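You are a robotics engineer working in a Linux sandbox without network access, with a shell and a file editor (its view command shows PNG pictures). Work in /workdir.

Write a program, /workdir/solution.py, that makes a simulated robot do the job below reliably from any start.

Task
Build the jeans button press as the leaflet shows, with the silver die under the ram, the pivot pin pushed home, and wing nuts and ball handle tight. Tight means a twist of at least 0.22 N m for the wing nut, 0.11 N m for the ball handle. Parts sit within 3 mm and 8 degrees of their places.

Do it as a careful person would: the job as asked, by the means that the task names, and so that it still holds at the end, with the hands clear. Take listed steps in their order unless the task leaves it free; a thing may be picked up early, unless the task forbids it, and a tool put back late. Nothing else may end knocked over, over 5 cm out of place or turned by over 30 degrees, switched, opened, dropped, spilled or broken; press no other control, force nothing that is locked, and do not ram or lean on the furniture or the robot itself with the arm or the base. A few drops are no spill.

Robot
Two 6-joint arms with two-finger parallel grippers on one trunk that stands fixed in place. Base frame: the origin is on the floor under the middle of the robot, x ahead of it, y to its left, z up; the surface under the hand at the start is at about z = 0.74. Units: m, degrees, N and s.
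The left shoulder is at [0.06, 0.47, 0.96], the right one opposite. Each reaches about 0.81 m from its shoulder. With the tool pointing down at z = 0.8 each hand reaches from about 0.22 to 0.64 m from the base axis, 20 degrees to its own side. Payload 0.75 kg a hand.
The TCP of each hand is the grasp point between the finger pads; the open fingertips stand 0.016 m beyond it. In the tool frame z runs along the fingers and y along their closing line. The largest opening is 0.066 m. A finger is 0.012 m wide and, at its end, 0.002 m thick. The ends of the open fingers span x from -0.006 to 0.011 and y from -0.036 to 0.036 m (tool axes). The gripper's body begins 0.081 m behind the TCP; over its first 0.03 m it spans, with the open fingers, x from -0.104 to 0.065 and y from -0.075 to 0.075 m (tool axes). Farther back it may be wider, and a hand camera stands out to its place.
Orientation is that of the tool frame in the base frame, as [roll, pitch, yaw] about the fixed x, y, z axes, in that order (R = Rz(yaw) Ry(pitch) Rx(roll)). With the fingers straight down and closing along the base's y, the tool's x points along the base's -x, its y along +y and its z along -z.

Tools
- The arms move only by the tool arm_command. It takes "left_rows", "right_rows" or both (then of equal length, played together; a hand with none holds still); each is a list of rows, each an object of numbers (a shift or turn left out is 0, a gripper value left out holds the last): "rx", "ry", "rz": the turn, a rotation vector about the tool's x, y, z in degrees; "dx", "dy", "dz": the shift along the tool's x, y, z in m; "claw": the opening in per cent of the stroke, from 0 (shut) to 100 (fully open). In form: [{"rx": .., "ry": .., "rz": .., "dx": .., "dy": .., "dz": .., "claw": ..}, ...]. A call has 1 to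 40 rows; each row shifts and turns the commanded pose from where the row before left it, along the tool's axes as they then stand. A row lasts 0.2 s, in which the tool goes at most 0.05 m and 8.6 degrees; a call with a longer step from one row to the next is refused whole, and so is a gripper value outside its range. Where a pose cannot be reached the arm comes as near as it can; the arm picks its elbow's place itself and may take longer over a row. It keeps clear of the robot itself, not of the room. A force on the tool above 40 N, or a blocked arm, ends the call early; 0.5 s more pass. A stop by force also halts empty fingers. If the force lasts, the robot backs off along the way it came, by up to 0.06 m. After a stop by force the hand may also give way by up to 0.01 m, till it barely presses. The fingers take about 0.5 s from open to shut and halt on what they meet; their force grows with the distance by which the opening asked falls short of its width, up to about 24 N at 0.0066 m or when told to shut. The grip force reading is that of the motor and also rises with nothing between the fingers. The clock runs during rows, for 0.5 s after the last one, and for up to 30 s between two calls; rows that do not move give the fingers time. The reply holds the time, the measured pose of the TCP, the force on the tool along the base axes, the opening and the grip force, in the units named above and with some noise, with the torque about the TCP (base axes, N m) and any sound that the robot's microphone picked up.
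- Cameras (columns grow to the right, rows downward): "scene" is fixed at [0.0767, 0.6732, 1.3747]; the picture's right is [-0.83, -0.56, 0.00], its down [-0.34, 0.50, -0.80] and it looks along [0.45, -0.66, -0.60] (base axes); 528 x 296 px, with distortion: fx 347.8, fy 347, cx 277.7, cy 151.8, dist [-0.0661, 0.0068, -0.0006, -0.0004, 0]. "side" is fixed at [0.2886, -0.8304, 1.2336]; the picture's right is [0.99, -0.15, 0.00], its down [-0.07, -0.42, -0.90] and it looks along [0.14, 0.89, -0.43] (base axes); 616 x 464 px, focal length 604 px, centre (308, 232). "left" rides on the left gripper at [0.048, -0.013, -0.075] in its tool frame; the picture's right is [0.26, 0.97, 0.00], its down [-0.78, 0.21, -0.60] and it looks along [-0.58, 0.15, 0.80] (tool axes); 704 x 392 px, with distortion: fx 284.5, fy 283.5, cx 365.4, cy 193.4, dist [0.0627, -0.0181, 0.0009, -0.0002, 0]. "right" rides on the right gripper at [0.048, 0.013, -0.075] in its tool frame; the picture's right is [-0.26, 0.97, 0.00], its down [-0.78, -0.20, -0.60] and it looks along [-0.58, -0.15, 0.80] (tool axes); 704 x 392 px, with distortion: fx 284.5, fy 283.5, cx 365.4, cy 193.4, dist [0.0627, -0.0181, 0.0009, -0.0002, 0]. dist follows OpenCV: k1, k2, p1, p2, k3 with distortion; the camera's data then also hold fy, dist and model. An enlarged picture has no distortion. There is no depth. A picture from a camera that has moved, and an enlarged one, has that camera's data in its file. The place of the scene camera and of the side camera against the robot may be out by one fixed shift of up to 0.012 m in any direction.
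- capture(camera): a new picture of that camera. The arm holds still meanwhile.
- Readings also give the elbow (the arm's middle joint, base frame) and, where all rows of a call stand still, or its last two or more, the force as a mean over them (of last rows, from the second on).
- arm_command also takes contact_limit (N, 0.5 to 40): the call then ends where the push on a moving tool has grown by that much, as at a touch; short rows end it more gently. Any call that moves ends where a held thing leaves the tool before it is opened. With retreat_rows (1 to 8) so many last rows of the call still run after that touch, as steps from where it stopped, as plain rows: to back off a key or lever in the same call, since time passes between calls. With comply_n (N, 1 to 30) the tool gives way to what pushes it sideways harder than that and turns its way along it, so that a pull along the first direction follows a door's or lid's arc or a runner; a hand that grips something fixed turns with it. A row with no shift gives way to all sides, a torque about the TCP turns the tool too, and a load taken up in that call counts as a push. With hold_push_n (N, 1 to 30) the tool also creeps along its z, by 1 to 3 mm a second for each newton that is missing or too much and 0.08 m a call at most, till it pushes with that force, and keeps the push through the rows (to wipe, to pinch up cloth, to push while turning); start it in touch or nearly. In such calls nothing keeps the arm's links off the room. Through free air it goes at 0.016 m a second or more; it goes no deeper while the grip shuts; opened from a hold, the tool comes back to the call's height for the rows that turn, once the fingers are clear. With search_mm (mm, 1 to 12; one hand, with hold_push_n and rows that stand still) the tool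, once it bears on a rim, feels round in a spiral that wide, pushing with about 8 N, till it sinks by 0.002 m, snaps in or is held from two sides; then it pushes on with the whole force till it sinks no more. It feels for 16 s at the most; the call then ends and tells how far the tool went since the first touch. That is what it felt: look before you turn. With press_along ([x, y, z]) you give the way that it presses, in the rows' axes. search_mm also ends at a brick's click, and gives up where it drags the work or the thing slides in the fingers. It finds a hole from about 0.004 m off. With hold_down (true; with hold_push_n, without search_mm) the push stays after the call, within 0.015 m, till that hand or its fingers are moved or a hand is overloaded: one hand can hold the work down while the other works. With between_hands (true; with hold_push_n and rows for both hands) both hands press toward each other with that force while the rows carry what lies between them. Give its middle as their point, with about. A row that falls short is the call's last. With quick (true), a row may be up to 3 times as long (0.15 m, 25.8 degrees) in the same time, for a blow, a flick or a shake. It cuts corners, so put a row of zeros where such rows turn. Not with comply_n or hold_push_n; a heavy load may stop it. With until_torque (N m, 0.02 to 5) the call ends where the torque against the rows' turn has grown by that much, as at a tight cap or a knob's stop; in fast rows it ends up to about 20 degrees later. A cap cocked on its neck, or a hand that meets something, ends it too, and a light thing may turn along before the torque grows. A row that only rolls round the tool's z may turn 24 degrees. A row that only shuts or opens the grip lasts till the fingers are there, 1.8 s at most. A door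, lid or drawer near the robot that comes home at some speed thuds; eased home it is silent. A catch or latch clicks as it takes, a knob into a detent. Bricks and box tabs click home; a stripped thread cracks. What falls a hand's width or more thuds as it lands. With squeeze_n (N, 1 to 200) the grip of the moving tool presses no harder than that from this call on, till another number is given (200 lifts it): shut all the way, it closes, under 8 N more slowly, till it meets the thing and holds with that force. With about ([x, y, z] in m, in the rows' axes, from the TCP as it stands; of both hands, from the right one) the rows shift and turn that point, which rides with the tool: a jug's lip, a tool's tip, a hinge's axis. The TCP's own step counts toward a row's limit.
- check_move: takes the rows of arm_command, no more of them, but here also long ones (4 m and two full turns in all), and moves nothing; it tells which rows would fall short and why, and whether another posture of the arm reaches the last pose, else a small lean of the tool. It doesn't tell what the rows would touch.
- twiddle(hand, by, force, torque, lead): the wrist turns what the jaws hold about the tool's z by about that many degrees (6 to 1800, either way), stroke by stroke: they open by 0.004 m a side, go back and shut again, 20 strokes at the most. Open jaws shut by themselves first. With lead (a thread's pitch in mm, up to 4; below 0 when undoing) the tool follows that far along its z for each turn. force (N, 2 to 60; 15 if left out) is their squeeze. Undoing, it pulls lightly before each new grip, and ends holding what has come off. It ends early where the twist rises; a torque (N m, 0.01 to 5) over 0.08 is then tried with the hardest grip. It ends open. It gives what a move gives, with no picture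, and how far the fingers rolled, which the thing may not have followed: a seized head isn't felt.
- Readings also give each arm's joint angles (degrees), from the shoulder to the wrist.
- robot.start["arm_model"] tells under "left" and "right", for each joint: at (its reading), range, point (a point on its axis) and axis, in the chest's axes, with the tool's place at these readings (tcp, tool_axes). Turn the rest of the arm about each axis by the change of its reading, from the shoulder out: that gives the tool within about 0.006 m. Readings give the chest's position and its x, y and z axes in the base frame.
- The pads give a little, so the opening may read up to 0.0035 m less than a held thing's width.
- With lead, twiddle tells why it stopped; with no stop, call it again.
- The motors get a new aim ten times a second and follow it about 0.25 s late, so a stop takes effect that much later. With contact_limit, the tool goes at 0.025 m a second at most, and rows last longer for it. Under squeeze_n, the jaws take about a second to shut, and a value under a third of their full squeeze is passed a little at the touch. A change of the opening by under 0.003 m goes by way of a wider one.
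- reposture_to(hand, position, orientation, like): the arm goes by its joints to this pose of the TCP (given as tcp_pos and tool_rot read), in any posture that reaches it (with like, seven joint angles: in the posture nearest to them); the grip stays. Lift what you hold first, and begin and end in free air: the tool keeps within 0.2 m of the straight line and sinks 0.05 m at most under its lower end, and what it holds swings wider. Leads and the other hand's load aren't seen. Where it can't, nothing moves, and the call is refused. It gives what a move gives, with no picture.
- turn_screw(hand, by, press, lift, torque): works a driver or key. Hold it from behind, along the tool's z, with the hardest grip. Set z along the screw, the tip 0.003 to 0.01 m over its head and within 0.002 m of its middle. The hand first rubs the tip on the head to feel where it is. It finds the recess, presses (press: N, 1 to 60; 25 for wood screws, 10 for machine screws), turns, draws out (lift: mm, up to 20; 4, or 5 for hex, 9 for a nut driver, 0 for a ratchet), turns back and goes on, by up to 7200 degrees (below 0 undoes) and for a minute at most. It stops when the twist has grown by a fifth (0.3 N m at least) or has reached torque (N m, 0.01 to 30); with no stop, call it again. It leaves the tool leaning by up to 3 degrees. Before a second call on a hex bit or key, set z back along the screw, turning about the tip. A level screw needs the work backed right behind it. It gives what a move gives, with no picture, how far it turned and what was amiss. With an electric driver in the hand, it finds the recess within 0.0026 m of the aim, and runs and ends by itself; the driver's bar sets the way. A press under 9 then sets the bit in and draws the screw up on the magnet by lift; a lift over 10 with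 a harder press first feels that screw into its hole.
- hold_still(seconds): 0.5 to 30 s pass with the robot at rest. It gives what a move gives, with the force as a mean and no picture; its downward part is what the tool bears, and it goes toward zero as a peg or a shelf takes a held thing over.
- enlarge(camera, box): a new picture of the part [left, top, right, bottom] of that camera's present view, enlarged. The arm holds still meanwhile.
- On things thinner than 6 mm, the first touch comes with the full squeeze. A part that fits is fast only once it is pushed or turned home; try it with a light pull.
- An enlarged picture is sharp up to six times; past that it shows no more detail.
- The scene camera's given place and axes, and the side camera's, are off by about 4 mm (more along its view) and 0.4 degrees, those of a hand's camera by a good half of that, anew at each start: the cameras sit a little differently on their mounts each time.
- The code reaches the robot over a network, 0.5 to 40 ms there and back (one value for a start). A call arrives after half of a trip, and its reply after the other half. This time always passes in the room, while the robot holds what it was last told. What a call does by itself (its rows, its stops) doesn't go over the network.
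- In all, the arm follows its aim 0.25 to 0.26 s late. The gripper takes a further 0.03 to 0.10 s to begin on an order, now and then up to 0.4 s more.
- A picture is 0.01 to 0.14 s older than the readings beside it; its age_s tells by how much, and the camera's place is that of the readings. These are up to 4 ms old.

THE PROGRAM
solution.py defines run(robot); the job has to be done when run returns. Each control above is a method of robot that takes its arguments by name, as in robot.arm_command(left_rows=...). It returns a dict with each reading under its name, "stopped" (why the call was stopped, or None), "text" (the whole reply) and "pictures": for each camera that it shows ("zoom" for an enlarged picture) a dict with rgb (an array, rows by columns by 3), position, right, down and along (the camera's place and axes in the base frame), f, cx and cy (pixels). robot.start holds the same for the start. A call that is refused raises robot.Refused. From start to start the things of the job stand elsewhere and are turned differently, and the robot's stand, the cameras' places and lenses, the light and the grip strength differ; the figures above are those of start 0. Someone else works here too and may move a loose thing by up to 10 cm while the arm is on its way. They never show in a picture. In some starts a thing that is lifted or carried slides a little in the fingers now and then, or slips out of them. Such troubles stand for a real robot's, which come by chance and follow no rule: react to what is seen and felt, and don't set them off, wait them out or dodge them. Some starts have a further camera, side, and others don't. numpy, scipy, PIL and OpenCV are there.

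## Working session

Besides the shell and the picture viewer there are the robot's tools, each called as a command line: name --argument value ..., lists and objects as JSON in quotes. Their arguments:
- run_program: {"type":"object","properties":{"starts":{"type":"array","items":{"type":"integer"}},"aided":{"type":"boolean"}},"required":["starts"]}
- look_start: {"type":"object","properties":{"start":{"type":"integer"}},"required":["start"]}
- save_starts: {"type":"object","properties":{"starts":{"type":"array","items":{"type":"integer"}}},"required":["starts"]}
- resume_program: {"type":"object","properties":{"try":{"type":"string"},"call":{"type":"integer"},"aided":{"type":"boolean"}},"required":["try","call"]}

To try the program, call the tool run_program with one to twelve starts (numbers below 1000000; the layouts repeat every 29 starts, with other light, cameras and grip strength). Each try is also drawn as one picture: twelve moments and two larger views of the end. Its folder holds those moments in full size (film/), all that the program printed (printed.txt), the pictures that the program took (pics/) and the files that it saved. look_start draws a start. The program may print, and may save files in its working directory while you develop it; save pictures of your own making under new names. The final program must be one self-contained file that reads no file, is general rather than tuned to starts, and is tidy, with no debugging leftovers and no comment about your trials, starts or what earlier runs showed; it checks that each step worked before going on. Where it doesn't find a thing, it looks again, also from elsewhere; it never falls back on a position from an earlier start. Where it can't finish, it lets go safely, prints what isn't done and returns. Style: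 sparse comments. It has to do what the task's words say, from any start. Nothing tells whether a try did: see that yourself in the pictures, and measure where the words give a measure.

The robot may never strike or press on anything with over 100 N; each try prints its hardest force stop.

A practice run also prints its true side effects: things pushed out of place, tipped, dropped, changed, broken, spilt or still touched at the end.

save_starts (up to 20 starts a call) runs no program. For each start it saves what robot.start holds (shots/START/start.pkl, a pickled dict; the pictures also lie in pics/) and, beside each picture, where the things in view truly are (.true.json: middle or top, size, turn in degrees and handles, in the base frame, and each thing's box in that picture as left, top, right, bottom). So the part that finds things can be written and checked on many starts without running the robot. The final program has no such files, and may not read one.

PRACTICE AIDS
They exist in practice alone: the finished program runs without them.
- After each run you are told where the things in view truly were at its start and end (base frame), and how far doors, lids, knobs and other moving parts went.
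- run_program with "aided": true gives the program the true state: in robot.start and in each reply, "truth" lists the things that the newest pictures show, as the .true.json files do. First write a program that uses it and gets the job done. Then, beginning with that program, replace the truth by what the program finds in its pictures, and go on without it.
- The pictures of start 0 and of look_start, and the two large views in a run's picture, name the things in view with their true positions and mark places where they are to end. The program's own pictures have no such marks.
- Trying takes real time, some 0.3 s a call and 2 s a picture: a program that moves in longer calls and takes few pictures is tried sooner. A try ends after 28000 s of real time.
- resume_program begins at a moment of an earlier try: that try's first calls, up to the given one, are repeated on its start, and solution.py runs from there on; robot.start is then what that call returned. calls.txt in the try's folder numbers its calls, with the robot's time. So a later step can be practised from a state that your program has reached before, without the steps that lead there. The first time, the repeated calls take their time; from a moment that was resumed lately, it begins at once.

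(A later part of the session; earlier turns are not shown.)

View /workdir/tmp/m.png

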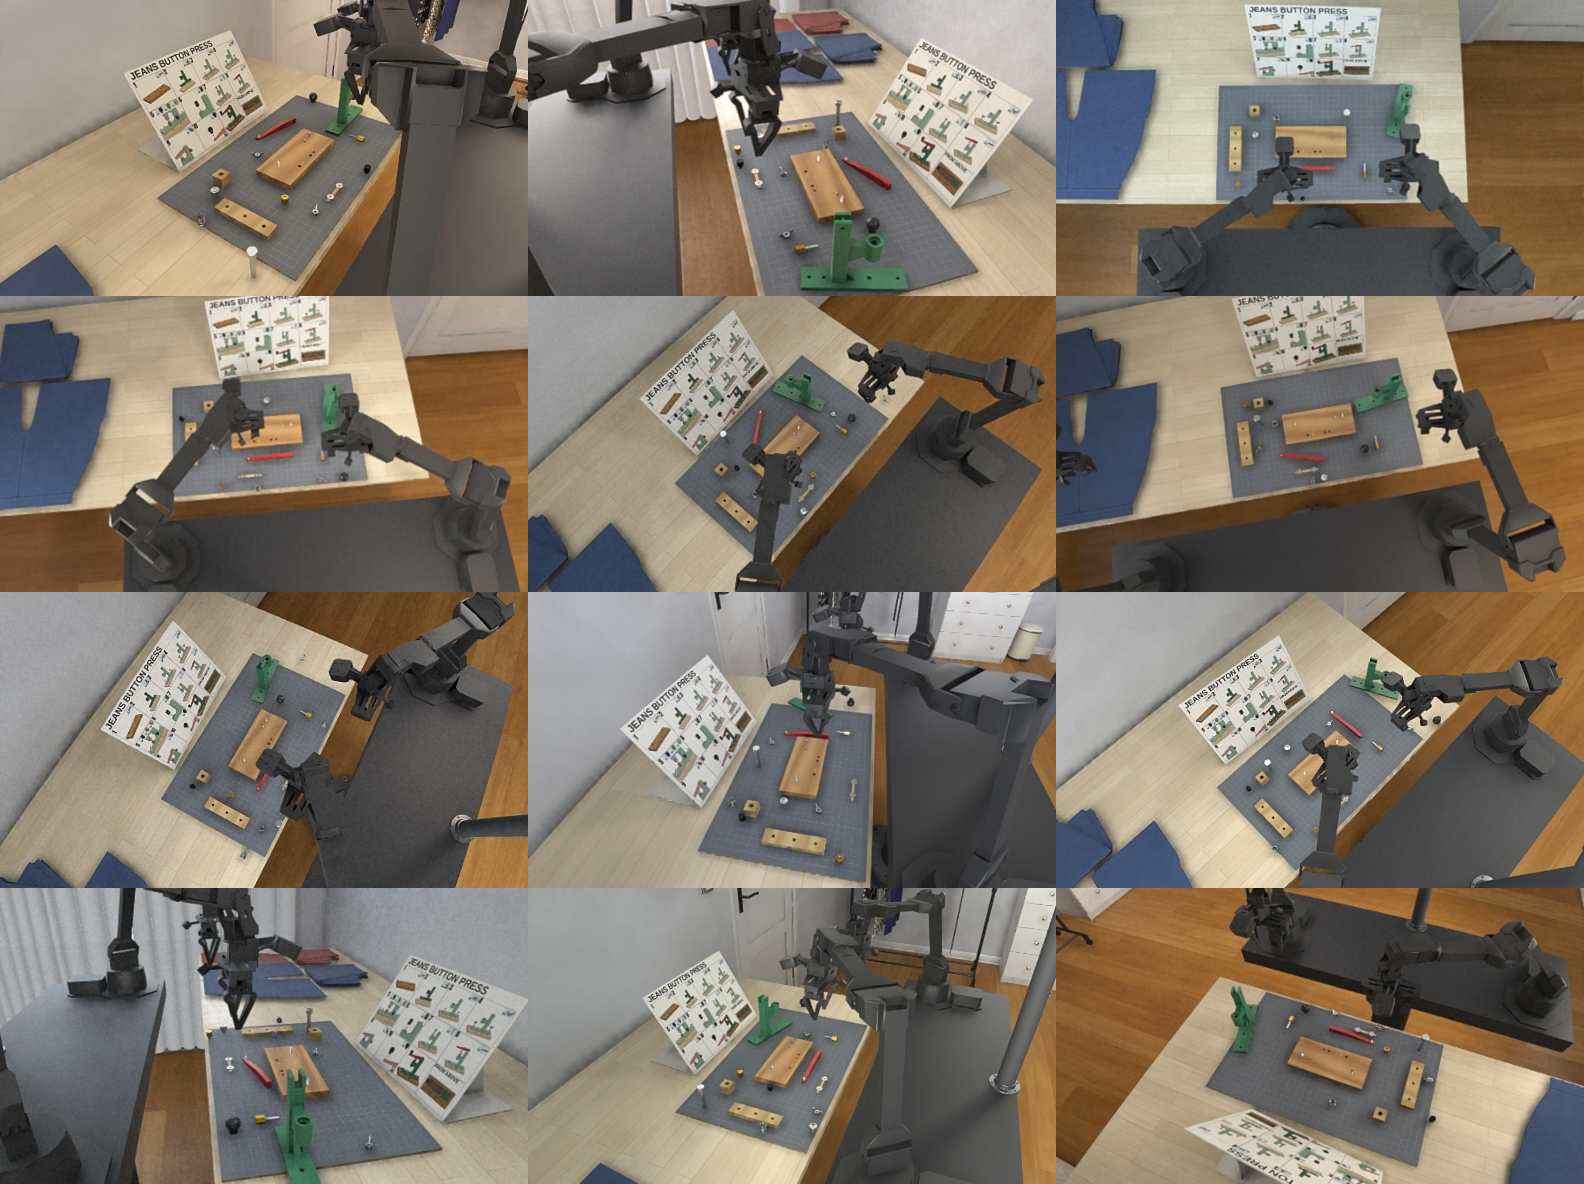

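```bash
cd /workdir && wc -l src/*.py exp/aided.py exp/e26.py && cat mk.sh && cat src/kin.py src/cam.py src/shapes.py
```

```text
   352 src/arm.py
   159 src/cam.py
    89 src/devlog.py
    83 src/fit.py
   481 src/job.py
   129 src/kin.py
   311 src/plan.py
   192 src/scene.py
   148 src/shapes.py
    49 exp/aided.py
    35 exp/e26.py
  2028 total
#!/bin/sh
# mk.sh files... : dev build
cd /workdir; cat src/kin.py src/cam.py src/shapes.py src/fit.py src/arm.py src/scene.py src/plan.py $(ls src/find.py 2>/dev/null) src/job.py src/devlog.py "$@" > solution.py && python -c "compile(open('solution.py').read(),'s','exec')"
import copy
import functools
import itertools
import math

import numpy as np
import cv2
from scipy.spatial import ConvexHull, cKDTree
from scipy.spatial.transform import Rotation

UP = np.array([0.0, 0.0, 1.0])
DEG = math.pi / 180
BOARD_Z, TABLE_Z, GRID = 0.746, 0.740, 0.02
STROKE = 0.066


def unit(v):
    v = np.asarray(v, float)
    return v / max(np.linalg.norm(v), 1e-12)


def rot(v):
    return cv2.Rodrigues(np.asarray(v, float))[0]


def rotvec(R):
    return Rotation.from_matrix(R).as_rotvec()


def rot_y(a):
    c, s = math.cos(a), math.sin(a)
    return np.array([[c, 0, s], [0, 1, 0], [-s, 0, c]])


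def rot_z(a):
    c, s = math.cos(a), math.sin(a)
    return np.array([[c, -s, 0], [s, c, 0], [0, 0, 1]])


def pose(R=None, p=(0, 0, 0)):
    T = np.eye(4)
    if R is not None:
        T[:3, :3] = R
    T[:3, 3] = p
    return T


def inv(T):
    return pose(T[:3, :3].T, -T[:3, :3].T @ T[:3, 3])


def apply(T, P):
    return np.asarray(P, float) @ T[:3, :3].T + T[:3, 3]


def shifted(T, d):
    return pose(T[:3, :3], T[:3, 3] + np.asarray(d, float))


def at(T, x, y, z, R=None):
    return T @ pose(R, np.array([x, y, z]) / 1000)


def wrap(a):
    return (a + math.pi) % (2 * math.pi) - math.pi


def tool_axes(yaw, tilt, roll=0.0):
    """Fingers down, leaning by tilt so that they point toward yaw."""
    return rot_z(yaw) @ rot_y(math.pi - tilt) @ rot_z(roll)


def angle_between(A, B):
    return math.acos(max(-1.0, min(1.0, (np.sum(A[:3, :3] * B[:3, :3]) - 1) / 2)))


def between(A, B, share):
    return pose(A[:3, :3] @ rot(rotvec(A[:3, :3].T @ B[:3, :3]) * share), A[:3, 3] + (B[:3, 3] - A[:3, 3]) * share)


def turned(T, centre, turn):
    R = rot(turn)
    return pose(R, centre - R @ centre) @ T


def matched(T, other):
    """T, spun about its own z to be as like the other pose as it can."""
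    M = T[:3, :3].T @ other[:3, :3]
    return T @ pose(rot_z(math.atan2(M[1, 0] - M[0, 1], M[0, 0] + M[1, 1])))


class Chain:
    UPPER, FORE, HAND, CRANK = 0.3059, 0.300, 0.1997, 11.31 * DEG
    LOW = np.radians([-150, -95, 11.31, -172, -103, -173])
    HIGH = np.radians([150, 70, 170, 172, 124, 173])

    def __init__(self, shoulder):
        self.shoulder = np.asarray(shoulder, float)

    def frames(self, q):
        A = rot_z(q[0])
        elbow = self.shoulder + A @ rot_y(q[1] + self.CRANK)[:, 2] * self.UPPER
        F = A @ rot_y(q[1] + q[2])
        wrist = elbow + F[:, 2] * self.FORE
        G = F @ rot_z(q[3])
        R = G @ rot_y(q[4]) @ rot_z(q[5])
        axes = np.array([UP, A[:, 1], A[:, 1], F[:, 2], G[:, 1], R[:, 2]])
        points = np.array([self.shoulder, self.shoulder, elbow, wrist, wrist, wrist])
        return pose(R, wrist + R[:, 2] * self.HAND), axes, points

    def fk(self, q):
        return self.frames(q)[0]

    def solve(self, T, near=None):
        """Elbow-up joint angles for one pose or many, and the wrist's distance from the shoulder."""
        w = T[..., :3, 3] - T[..., :3, 2] * self.HAND - self.shoulder
        stretch = np.linalg.norm(w, axis=-1)
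        a, b, d = self.UPPER, self.FORE, np.clip(stretch, 0.1, 0.605)
        lean = np.arctan2(np.hypot(w[..., 0], w[..., 1]), w[..., 2])
        q0 = np.arctan2(w[..., 1], w[..., 0])
        q1 = lean - np.arccos((a * a + d * d - b * b) / (2 * a * d)) - self.CRANK
        q2 = np.pi - np.arccos((a * a + b * b - d * d) / (2 * a * b)) + self.CRANK
        c0, s0, c, s = (f(q)[..., None] for q in (q0, q1 + q2) for f in (np.cos, np.sin))
        out, side, up = c0 * T[..., 0, :3] + s0 * T[..., 1, :3], c0 * T[..., 1, :3] - s0 * T[..., 0, :3], T[..., 2, :3]
        under, along = c * out - s * up, s * out + c * up
        q3, q5 = np.arctan2(side[..., 2], under[..., 2]), np.arctan2(along[..., 1], -along[..., 0])
        q4 = np.arccos(np.clip(along[..., 2], -1, 1))
        flip = np.abs(q3 * 0.75 if near is None else wrap(q3 - near[3])) > np.pi / 2
        return np.stack([q0, q1, q2, wrap(q3 + np.pi * flip), q4 * (1 - 2 * flip), wrap(q5 + np.pi * flip)], -1), stretch


class View:
    """A picture with its lens; T takes camera coordinates to the world."""

    def __init__(self, pic):
        self.rgb = np.asarray(pic['rgb'])
        self.h, self.w = self.rgb.shape[:2]
        self.f = np.array([pic['f'], pic.get('fy', pic['f'])], float)
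        self.c = np.array([pic['cx'], pic['cy']], float) - 0.5
        self.dist = np.array(pic.get('dist', [0] * 5), float)
        u, _, vt = np.linalg.svd(np.column_stack([pic['right'], pic['down'], pic['along']]))
        self.told = pose(u @ vt, pic['position'])
        self.T = self.told.copy()
        self.blockers = []
        self._blurred = {}

    def blurred(self, sigma):
        sigma = round(2 ** (round(2 * math.log2(sigma)) / 2), 2)
        if sigma not in self._blurred:
            self._blurred[sigma] = cv2.GaussianBlur(self.rgb.astype(np.float32), (0, 0), sigma)
        return self._blurred[sigma]

    def _warp(self, n):
        k1, k2, p1, p2, k3 = self.dist
        x, y = n[..., 0], n[..., 1]
        r = np.minimum(x * x + y * y, 2.6)
        g = 1 + r * (k1 + r * (k2 + r * k3))
        return np.stack([x * g + 2 * p1 * x * y + p2 * (r + 2 * x * x),
                         y * g + p1 * (r + 2 * y * y) + 2 * p2 * x * y], -1)

    def pixels(self, C):
        n = C[..., :2] / np.maximum(C[..., 2:], 1e-4)
        return (self._warp(n) if self.dist.any() else n) * self.f + self.c

    def project(self, P):
        return self.pixels((np.asarray(P, float) - self.T[:3, 3]) @ self.T[:3, :3])

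    def normalised(self, px):
        d = (np.asarray(px, float) - self.c) / self.f
        n = d
        for _ in range(8 if self.dist.any() else 0):
            n = n + d - self._warp(n)
        return np.concatenate([n, np.ones_like(n[..., :1])], -1)

    def on_level(self, px, z):
        d = self.normalised(px) @ self.T[:3, :3].T
        return self.T[:3, 3] + d * ((z - self.T[2, 3]) / np.minimum(d[..., 2:], -1e-6))

    def inside(self, px, margin=0):
        return ((px[..., 0] >= margin) & (px[..., 0] <= self.w - 1 - margin)
                & (px[..., 1] >= margin) & (px[..., 1] <= self.h - 1 - margin))


def sample(img, px):
    px = np.asarray(px, np.float32)
    flat = px.reshape(-1, 2)
    pad = -len(flat) % 256
    flat = np.concatenate([flat, np.zeros((pad, 2), np.float32)]).reshape(-1, 256, 2)
    if not len(flat):
        return np.zeros(px.shape[:-1] + img.shape[2:], img.dtype)
    out = cv2.remap(img, flat, None, cv2.INTER_LINEAR, borderMode=cv2.BORDER_REPLICATE)
    out = out.reshape((-1,) + img.shape[2:])
    return out[:len(out) - pad].reshape(px.shape[:-1] + img.shape[2:])


def grid_marks(view, sigma=1.0):
    """Points on thin pale lines over an even grey ground, and the lines' directions."""
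    col = cv2.GaussianBlur(view.rgb.astype(np.float32), (0, 0), sigma)
    g = np.log(col.mean(2) + 8)
    xx, yy = cv2.Sobel(g, -1, 2, 0, ksize=3) / 4, cv2.Sobel(g, -1, 0, 2, ksize=3) / 4
    xy = cv2.Sobel(g, -1, 1, 1, ksize=3) / 4
    strength = np.hypot((xx - yy) / 2, xy) - (xx + yy) / 2
    a, b = cv2.GaussianBlur((yy - xx) / 2, (0, 0), 2), cv2.GaussianBlur(-xy, (0, 0), 2)
    v, u = np.nonzero((strength > 0.008) & (np.hypot(a, b) > 0.0018))
    angle = np.arctan2(b[v, u], a[v, u]) / 2
    n = np.column_stack([np.cos(angle), np.sin(angle)])
    p = np.column_stack([u, v]).astype(float)
    lo, mid, hi = sample(strength, p - n), strength[v, u], sample(strength, p + n)
    keep = (mid > lo) & (mid >= hi) & view.inside(p, 5)
    p, n = p[keep], n[keep]
    p = p + n * (0.5 * (lo - hi) / np.minimum(lo - 2 * mid + hi, -1e-9))[keep, None]
    one, two, top = sample(col, p - 3.5 * sigma * n), sample(col, p + 3.5 * sigma * n), sample(col, p)
    level = one.mean(1) + 5
    keep = ((np.abs(one - two).max(1) < 0.1 * level) & (np.ptp(one, axis=1) < 0.42 * level)
            & (one[:, 0] < 1.17 * one[:, 2]) & (level > 35) & (level < 215) & (top.mean(1) < 1.6 * level))
    return p[keep], np.column_stack([-n[keep, 1], n[keep, 0]])


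def level_by_grid(view, p, t, R):
    """Turns R till the marks' directions run along the world's x and y."""
    n = np.cross(view.normalised(p), view.normalised(p + t))
    n /= np.linalg.norm(n, axis=1, keepdims=True)
    for width in (0.2, 0.14, 0.1, 0.07, 0.05, 0.04, 0.03, 0.03):
        m = n @ R.T
        axis = (np.abs(m[:, 1]) < np.abs(m[:, 0])).astype(int)
        r = m[np.arange(len(m)), axis]
        J = np.cross(m, np.eye(3)[axis])
        w = 1 / (1 + (r / width) ** 2) ** 2
        R = rot(-np.linalg.solve((J.T * w) @ J + 0.5 * np.eye(3), J.T @ (w * r))) @ R
    return R, 1 - axis, np.abs(r) < 0.09


def grid_residuals(T, rays, across, focal):
    """Distance in pixels of each mark from the nearest grid line, and its change with the pose."""
    d = rays @ T[:3, :3].T
    hit = T[:3, 3] + d * ((BOARD_Z - T[2, 3]) / np.minimum(d[:, 2:], -1e-3))
    i = np.arange(len(d))
    line = np.round(hit[i, across] / GRID) * GRID
    foot = hit.copy()
    foot[i, across] = line
    arm = foot - T[:3, 3]
    n = np.cross(arm, np.eye(3)[1 - across])
    n /= np.linalg.norm(n, axis=1, keepdims=True)
    dist = np.linalg.norm(arm, axis=1)
    e = d / np.linalg.norm(d, axis=1, keepdims=True)
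    r = focal * np.sum(n * e, 1)
    J = focal * np.hstack([n / dist[:, None], np.cross(e, n)])
    spacing = focal * GRID * np.abs(n[i, across]) / dist
    return r, J, spacing


def nudge(T, x):
    return pose(rot(x[3:]) @ T[:3, :3], T[:3, 3] + x[:3])


def fit_grid(view, T, spread=0.1):
    """The camera's pose over the board's grid, up to whole squares, and its information matrix."""
    p, t = grid_marks(view)
    ray = view.normalised(p) @ T[:3, :3].T
    keep = ray[:, 2] < -0.35 * np.linalg.norm(ray, axis=1)
    p, t = p[keep], t[keep]
    if len(p) < 200:
        return None
    R, across, good = level_by_grid(view, p, t, T[:3, :3])
    rays, across = view.normalised(p[good]), across[good]
    if min(np.sum(across == 0), np.sum(across == 1)) < 60:
        return None
    d = rays @ R.T
    slope = d[:, :2] / -d[:, 2:]
    centre = np.median(slope, 0)
    weight = np.exp(-np.sum((slope - centre) ** 2, 1) / (2 * (0.07 / (T[2, 3] - BOARD_Z)) ** 2))
    heights = (T[2, 3] - BOARD_Z) * np.exp(np.linspace(-spread, spread, 41))
    sums = [np.exp(2j * np.pi / GRID * np.outer(heights, slope[across == k, k])) @ weight[across == k] for k in (0, 1)]
    best = np.argmax(np.abs(sums[0]) + np.abs(sums[1]))
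    place = np.array([-np.angle(sums[k][best]) * GRID / (2 * np.pi) for k in (0, 1)])
    T = pose(R, [*place, BOARD_Z + heights[best]])
    apart = np.linalg.norm(slope - centre, axis=1) * heights[best]
    for radius, width in ((0.06, 0.2), (0.08, 0.15), (0.12, 0.12), (0.18, 0.1), (0.3, 0.06), (0.5, 0.04), (0.5, 0.03)):
        r, J, spacing = grid_residuals(T, rays, across, view.f[0])
        scale = np.maximum(width * spacing, 0.4) if radius < 0.3 else np.clip(width * spacing, 0.4, 1.0)
        w = (spacing > 6) / (1 + (r / scale) ** 2) ** 2 / (1 + (apart / radius) ** 6)
        H = (J.T * w) @ J
        T = nudge(T, -np.linalg.solve(H + np.diag([1e3] * 3 + [3e3] * 3), J.T @ (w * r)))
    r, J, spacing = grid_residuals(T, rays, across, view.f[0])
    near = (np.abs(r) < 0.8) & (spacing > 6)
    if min(np.sum(near & (across == k)) for k in (0, 1)) < 60 or near.sum() < 0.55 * np.sum(spacing > 6):
        return None
    return T, H


class Solid:
    """A convex body, given by its corners in mm."""

    def __init__(self, corners):
        P = self.corners = np.asarray(corners, float) / 1000
        hull = ConvexHull(P)
        eq = hull.equations
        self.planes = eq[np.unique(np.round(eq * [1, 1, 1, 100], 3), axis=0, return_index=True)[1]]
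        face, k = np.nonzero(hull.neighbors > np.arange(len(eq))[:, None])
        edges = np.stack([P[hull.simplices[face, (k + 1) % 3]], P[hull.simplices[face, (k + 2) % 3]],
                          eq[face, :3], eq[hull.neighbors[face, k], :3]], 1)
        self.edges = edges[np.sum(edges[:, 2] * edges[:, 3], 1) < 0.99999]
        self.triangles = P[hull.simplices]


def box(x0, x1, y0, y1, z0, z1):
    return Solid([(x, y, z) for x in (x0, x1) for y in (y0, y1) for z in (z0, z1)])


def slab(outline, y0, y1):
    return Solid([(x, y, z) for x, z in outline for y in (y0, y1)])


def lathe(profile, x=0, y=0, sides=24):
    turn = np.arange(sides) * 2 * np.pi / sides
    return Solid([(x + r * math.cos(a), y + r * math.sin(a), z) for r, z in profile for a in turn])


def ring(centre, diameter, normal=UP):
    """The rim of a hole or a mark on a flat face, as edges."""
    normal = unit(normal)
    u = unit(np.cross(normal, [0.9, 0.1, 0.3]))
    turn = np.linspace(0, 2 * np.pi, 25)[:, None]
    P = (centre + diameter / 2 * (np.cos(turn) * u + np.sin(turn) * np.cross(normal, u))) / 1000
    return np.stack([P[:-1], P[1:], np.tile(normal, (24, 1)), np.tile(normal, (24, 1))], 1)


class Shape:
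    """Convex bodies joined to one thing."""

    def __init__(self, solids, rings=()):
        self.solids, self.rings = solids, list(rings)
        self.planes = np.vstack([s.planes for s in solids])
        self.firsts = np.cumsum([0] + [len(s.planes) for s in solids[:-1]])
        self.edges = np.vstack([s.edges for s in solids] + list(rings))
        bend = np.sum(self.edges[:, 2] * self.edges[:, 3], 1)
        self.sharp = (bend < 0.8) | (bend > 0.999999)
        self.corners = np.vstack([s.corners for s in solids])
        self.middle = (self.corners.min(0) + self.corners.max(0)) / 2
        self.radius = np.linalg.norm(self.corners - self.middle, axis=1).max()
        self._skin = None

    def gap(self, P):
        """How far points lie outside, at least."""
        return np.maximum.reduceat(P @ self.planes[:, :3].T + self.planes[:, 3], self.firsts, axis=1).min(1)

    def hides(self, P, eye, grow=-0.0002):
        start = P @ self.planes[:, :3].T + self.planes[:, 3] - grow
        fall = start - (self.planes[:, :3] @ eye + self.planes[:, 3] - grow)
        t = start / np.where(np.abs(fall) < 1e-12, 1e-12, fall)
        enter = np.maximum.reduceat(np.where(fall > -1e-12, t, 0), self.firsts, axis=1)
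        leave = np.minimum.reduceat(np.where(fall > -1e-12, 1, t), self.firsts, axis=1)
        return (np.maximum(enter, 0) < np.minimum(leave, 1)).any(1)

    def outline(self, eye, count):
        """Points on the edges that face eye, and the edges' directions."""
        E = self.edges
        front = np.einsum('ijk,ik->ij', E[:, 2:], eye - E[:, 0]) > 0
        E = E[(front[:, 0] != front[:, 1]) | (front[:, 0] & self.sharp)]
        along = E[:, 1] - E[:, 0]
        length = np.linalg.norm(np.cross(along, unit(eye - self.middle)), axis=1) + 1e-9
        ends = np.cumsum(length)
        at = (np.arange(count) + 0.5) * ends[-1] / count
        k = np.searchsorted(ends, at)
        return E[k, 1] - along[k] * ((ends[k] - at) / length[k])[:, None], along[k] / np.linalg.norm(along[k], axis=1, keepdims=True)

    @property
    def skin(self):
        if self._skin is None:
            step = 0.003 if self.radius < 0.06 else 0.005
            points = [self.corners]
            for tri in np.vstack([s.triangles for s in self.solids]):
                n = int(np.linalg.norm(tri - np.roll(tri, 1, 0), axis=1).max() / step) + 1
                i, j = np.triu_indices(n + 1)
                points.append(np.column_stack([i, j - i, n - j]) / n @ tri)
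            points = np.vstack(points)
            self._skin = points[np.unique(np.round(points / step), axis=0, return_index=True)[1]]
        return self._skin


def joined(members):
    """One shape made of several, each with its pose."""
    return Shape([Solid(apply(T, solid.corners) * 1000) for shape, T in members for solid in shape.solids],
                 [np.hstack([apply(T, edges[:, :2]), edges[:, 2:] @ T[:3, :3].T]) for shape, T in members for edges in shape.rings])


def die(radius, recess):
    return Shape([lathe([(3, 0), (3.8, 0.8), (3.8, 9.4)], sides=12), lathe([(radius, 9.4), (radius, 25.4)])],
                 [ring((0, 0, 25.4), recess)] if recess else [])


WING = [(6, 0.5), (7, 0.5), (16.8, 7.7), (16.8, 17.1), (10.9, 17.1), (6, 9)]
SHAPES = {
    'base': Shape([box(-124.8, 124.8, -54.8, 54.8, 0, 20), lathe([(3, 20), (3, 26), (2, 27)], 62, 13, 12)]
                  + [lathe([(3, 20), (3, 38), (2, 39)], x, 13, 12) for x in (-80, 90)],
                  [ring((x, -35, 20), d) for x, d in ((-45, 8.6), (15, 8.6), (-27, 7.9), (33, 7.9))]),
    'frame': Shape([box(-99.9, 99.9, -24, 24, 0, 9.9), box(14.3, 41.7, -13, 13, 9.9, 146),
                    box(14.3, 41.7, 6.6, 13.4, 146, 170), box(14.3, 41.7, -13.4, -6.6, 146, 170),
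                    slab([(0.5, 9.9), (14.3, 9.9), (14.3, 38.5)], -6, 6),
                    slab([(-17, 86), (14.3, 69), (14.3, 111), (-17, 106.7)], -9.5, 9.5), lathe([(16, 76.3), (16, 115)], -30.2)],
                   [ring((x, 0, 9.9), d) for x, d in ((-85, 7), (85, 7), (57, 7), (-30, 8.4))] + [ring((-30.2, 0, 115), 22.8)]
                   + [ring((28, 13.4 * s, 158.2), 6.5, (0, s, 0)) for s in (-1, 1)]),
    'washer': Shape([lathe([(9, 0), (9, 2)])], [ring((0, 0, 2), 7.4), ring((0, 0, 0), 7.4, -UP)]),
    'wing nut': Shape([lathe([(7, 0), (7, 8.9)]), slab(WING, -1.3, 1.3), slab([(-x, z) for x, z in WING], -1.3, 1.3)],
                      [ring((0, 0, 8.9), 6.8), ring((0, 0, 0), 6.8, -UP)]),
    'silver die': die(11, 0),
    'brass die': die(9, 8),
    'black die': die(9, 12),
    'spring': Shape([lathe([(9.2, 0.3), (9.2, 25.3)])], [ring((0, 0, 24.5), 14), ring((0, 0, 1), 14, -UP)]),
    'ram': Shape([lathe([(5, 0), (6, 1), (6, 74)], sides=16), lathe([(11, 74), (11, 85), (10, 86)])]),
    'lever': Shape([slab([(-82, 0), (-82, 7.7), (-62, 7.7), (-62, 0)], -5.8, 5.8),
                    slab([(-62, 0), (-62, 7.7), (18, 19.8), (82, 19.8), (82, 0)], -5.8, 5.8),
                    lathe([(3, 7.7), (3, 15), (2, 16)], -72, 0, 12)], [ring((68.2, 5.8 * s, 10), 6.5, (0, s, 0)) for s in (-1, 1)]),
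    'pin': Shape([lathe([(1.7, 0), (2.9, 2), (2.9, 31)], sides=12), lathe([(9.2, 31), (9.2, 49), (8.2, 50)], sides=6)]),
    'ball': Shape([lathe([(9, 0), (9, 9)]), lathe([(9, 9), (14.7, 14.5), (16, 21.5), (13, 30.2), (6, 35)])], [ring((0, 0, 0), 7, -UP)]),
    'board': Shape([box(-210, 210, -340, 340, -6, 0)]),
    'holders': Shape([box(-164, -156, 30, 110, 0, 8), box(-105, 55, 250, 290, 0, 14), box(93, 127, 183, 217, 0, 30)],
                     [ring((x, 270, 14), 8.6) for x in (-80, -25, 30)] + [ring((110, 200, 30), 13)]),
}


@functools.lru_cache(None)
def fingers(opening):
    """Both fingers in the tool's frame, so many mm apart."""
    blade = [(x, y, 16.5) for x in (-2, 8.5) for y in (0, 2)] + [(x, y, -45) for x in (-17, 23) for y in (3, 24)]
    root = [(x, y, z) for x, z in ((23, -45), (32, -52), (32, -58), (24, -82), (-20, -82), (-22, -58), (-17, -45)) for y in (3, 25)]
    return Shape([Solid([(x, side * (opening / 2 + y), z) for x, y, z in part]) for part in (blade, root) for side in (1, -1)])


@functools.lru_cache(None)
def palm(lens_side):
    """The gripper's body, wrist and cameras."""
    return Shape([
        box(-24, 26, -75, 75, -112, -81), box(-38, 30, -30, 30, -150, -112), box(-38, 38, -32, 32, -240, -150),
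        slab([(26, -86), (44, -76), (55, -72), (66, -84), (55, -99), (26, -96)], 13 * lens_side - 13, 13 * lens_side + 13),
        slab([(-38, -118), (-58, -116), (-94, -99), (-110, -126), (-72, -148), (-38, -142)], -32, 32)])
```

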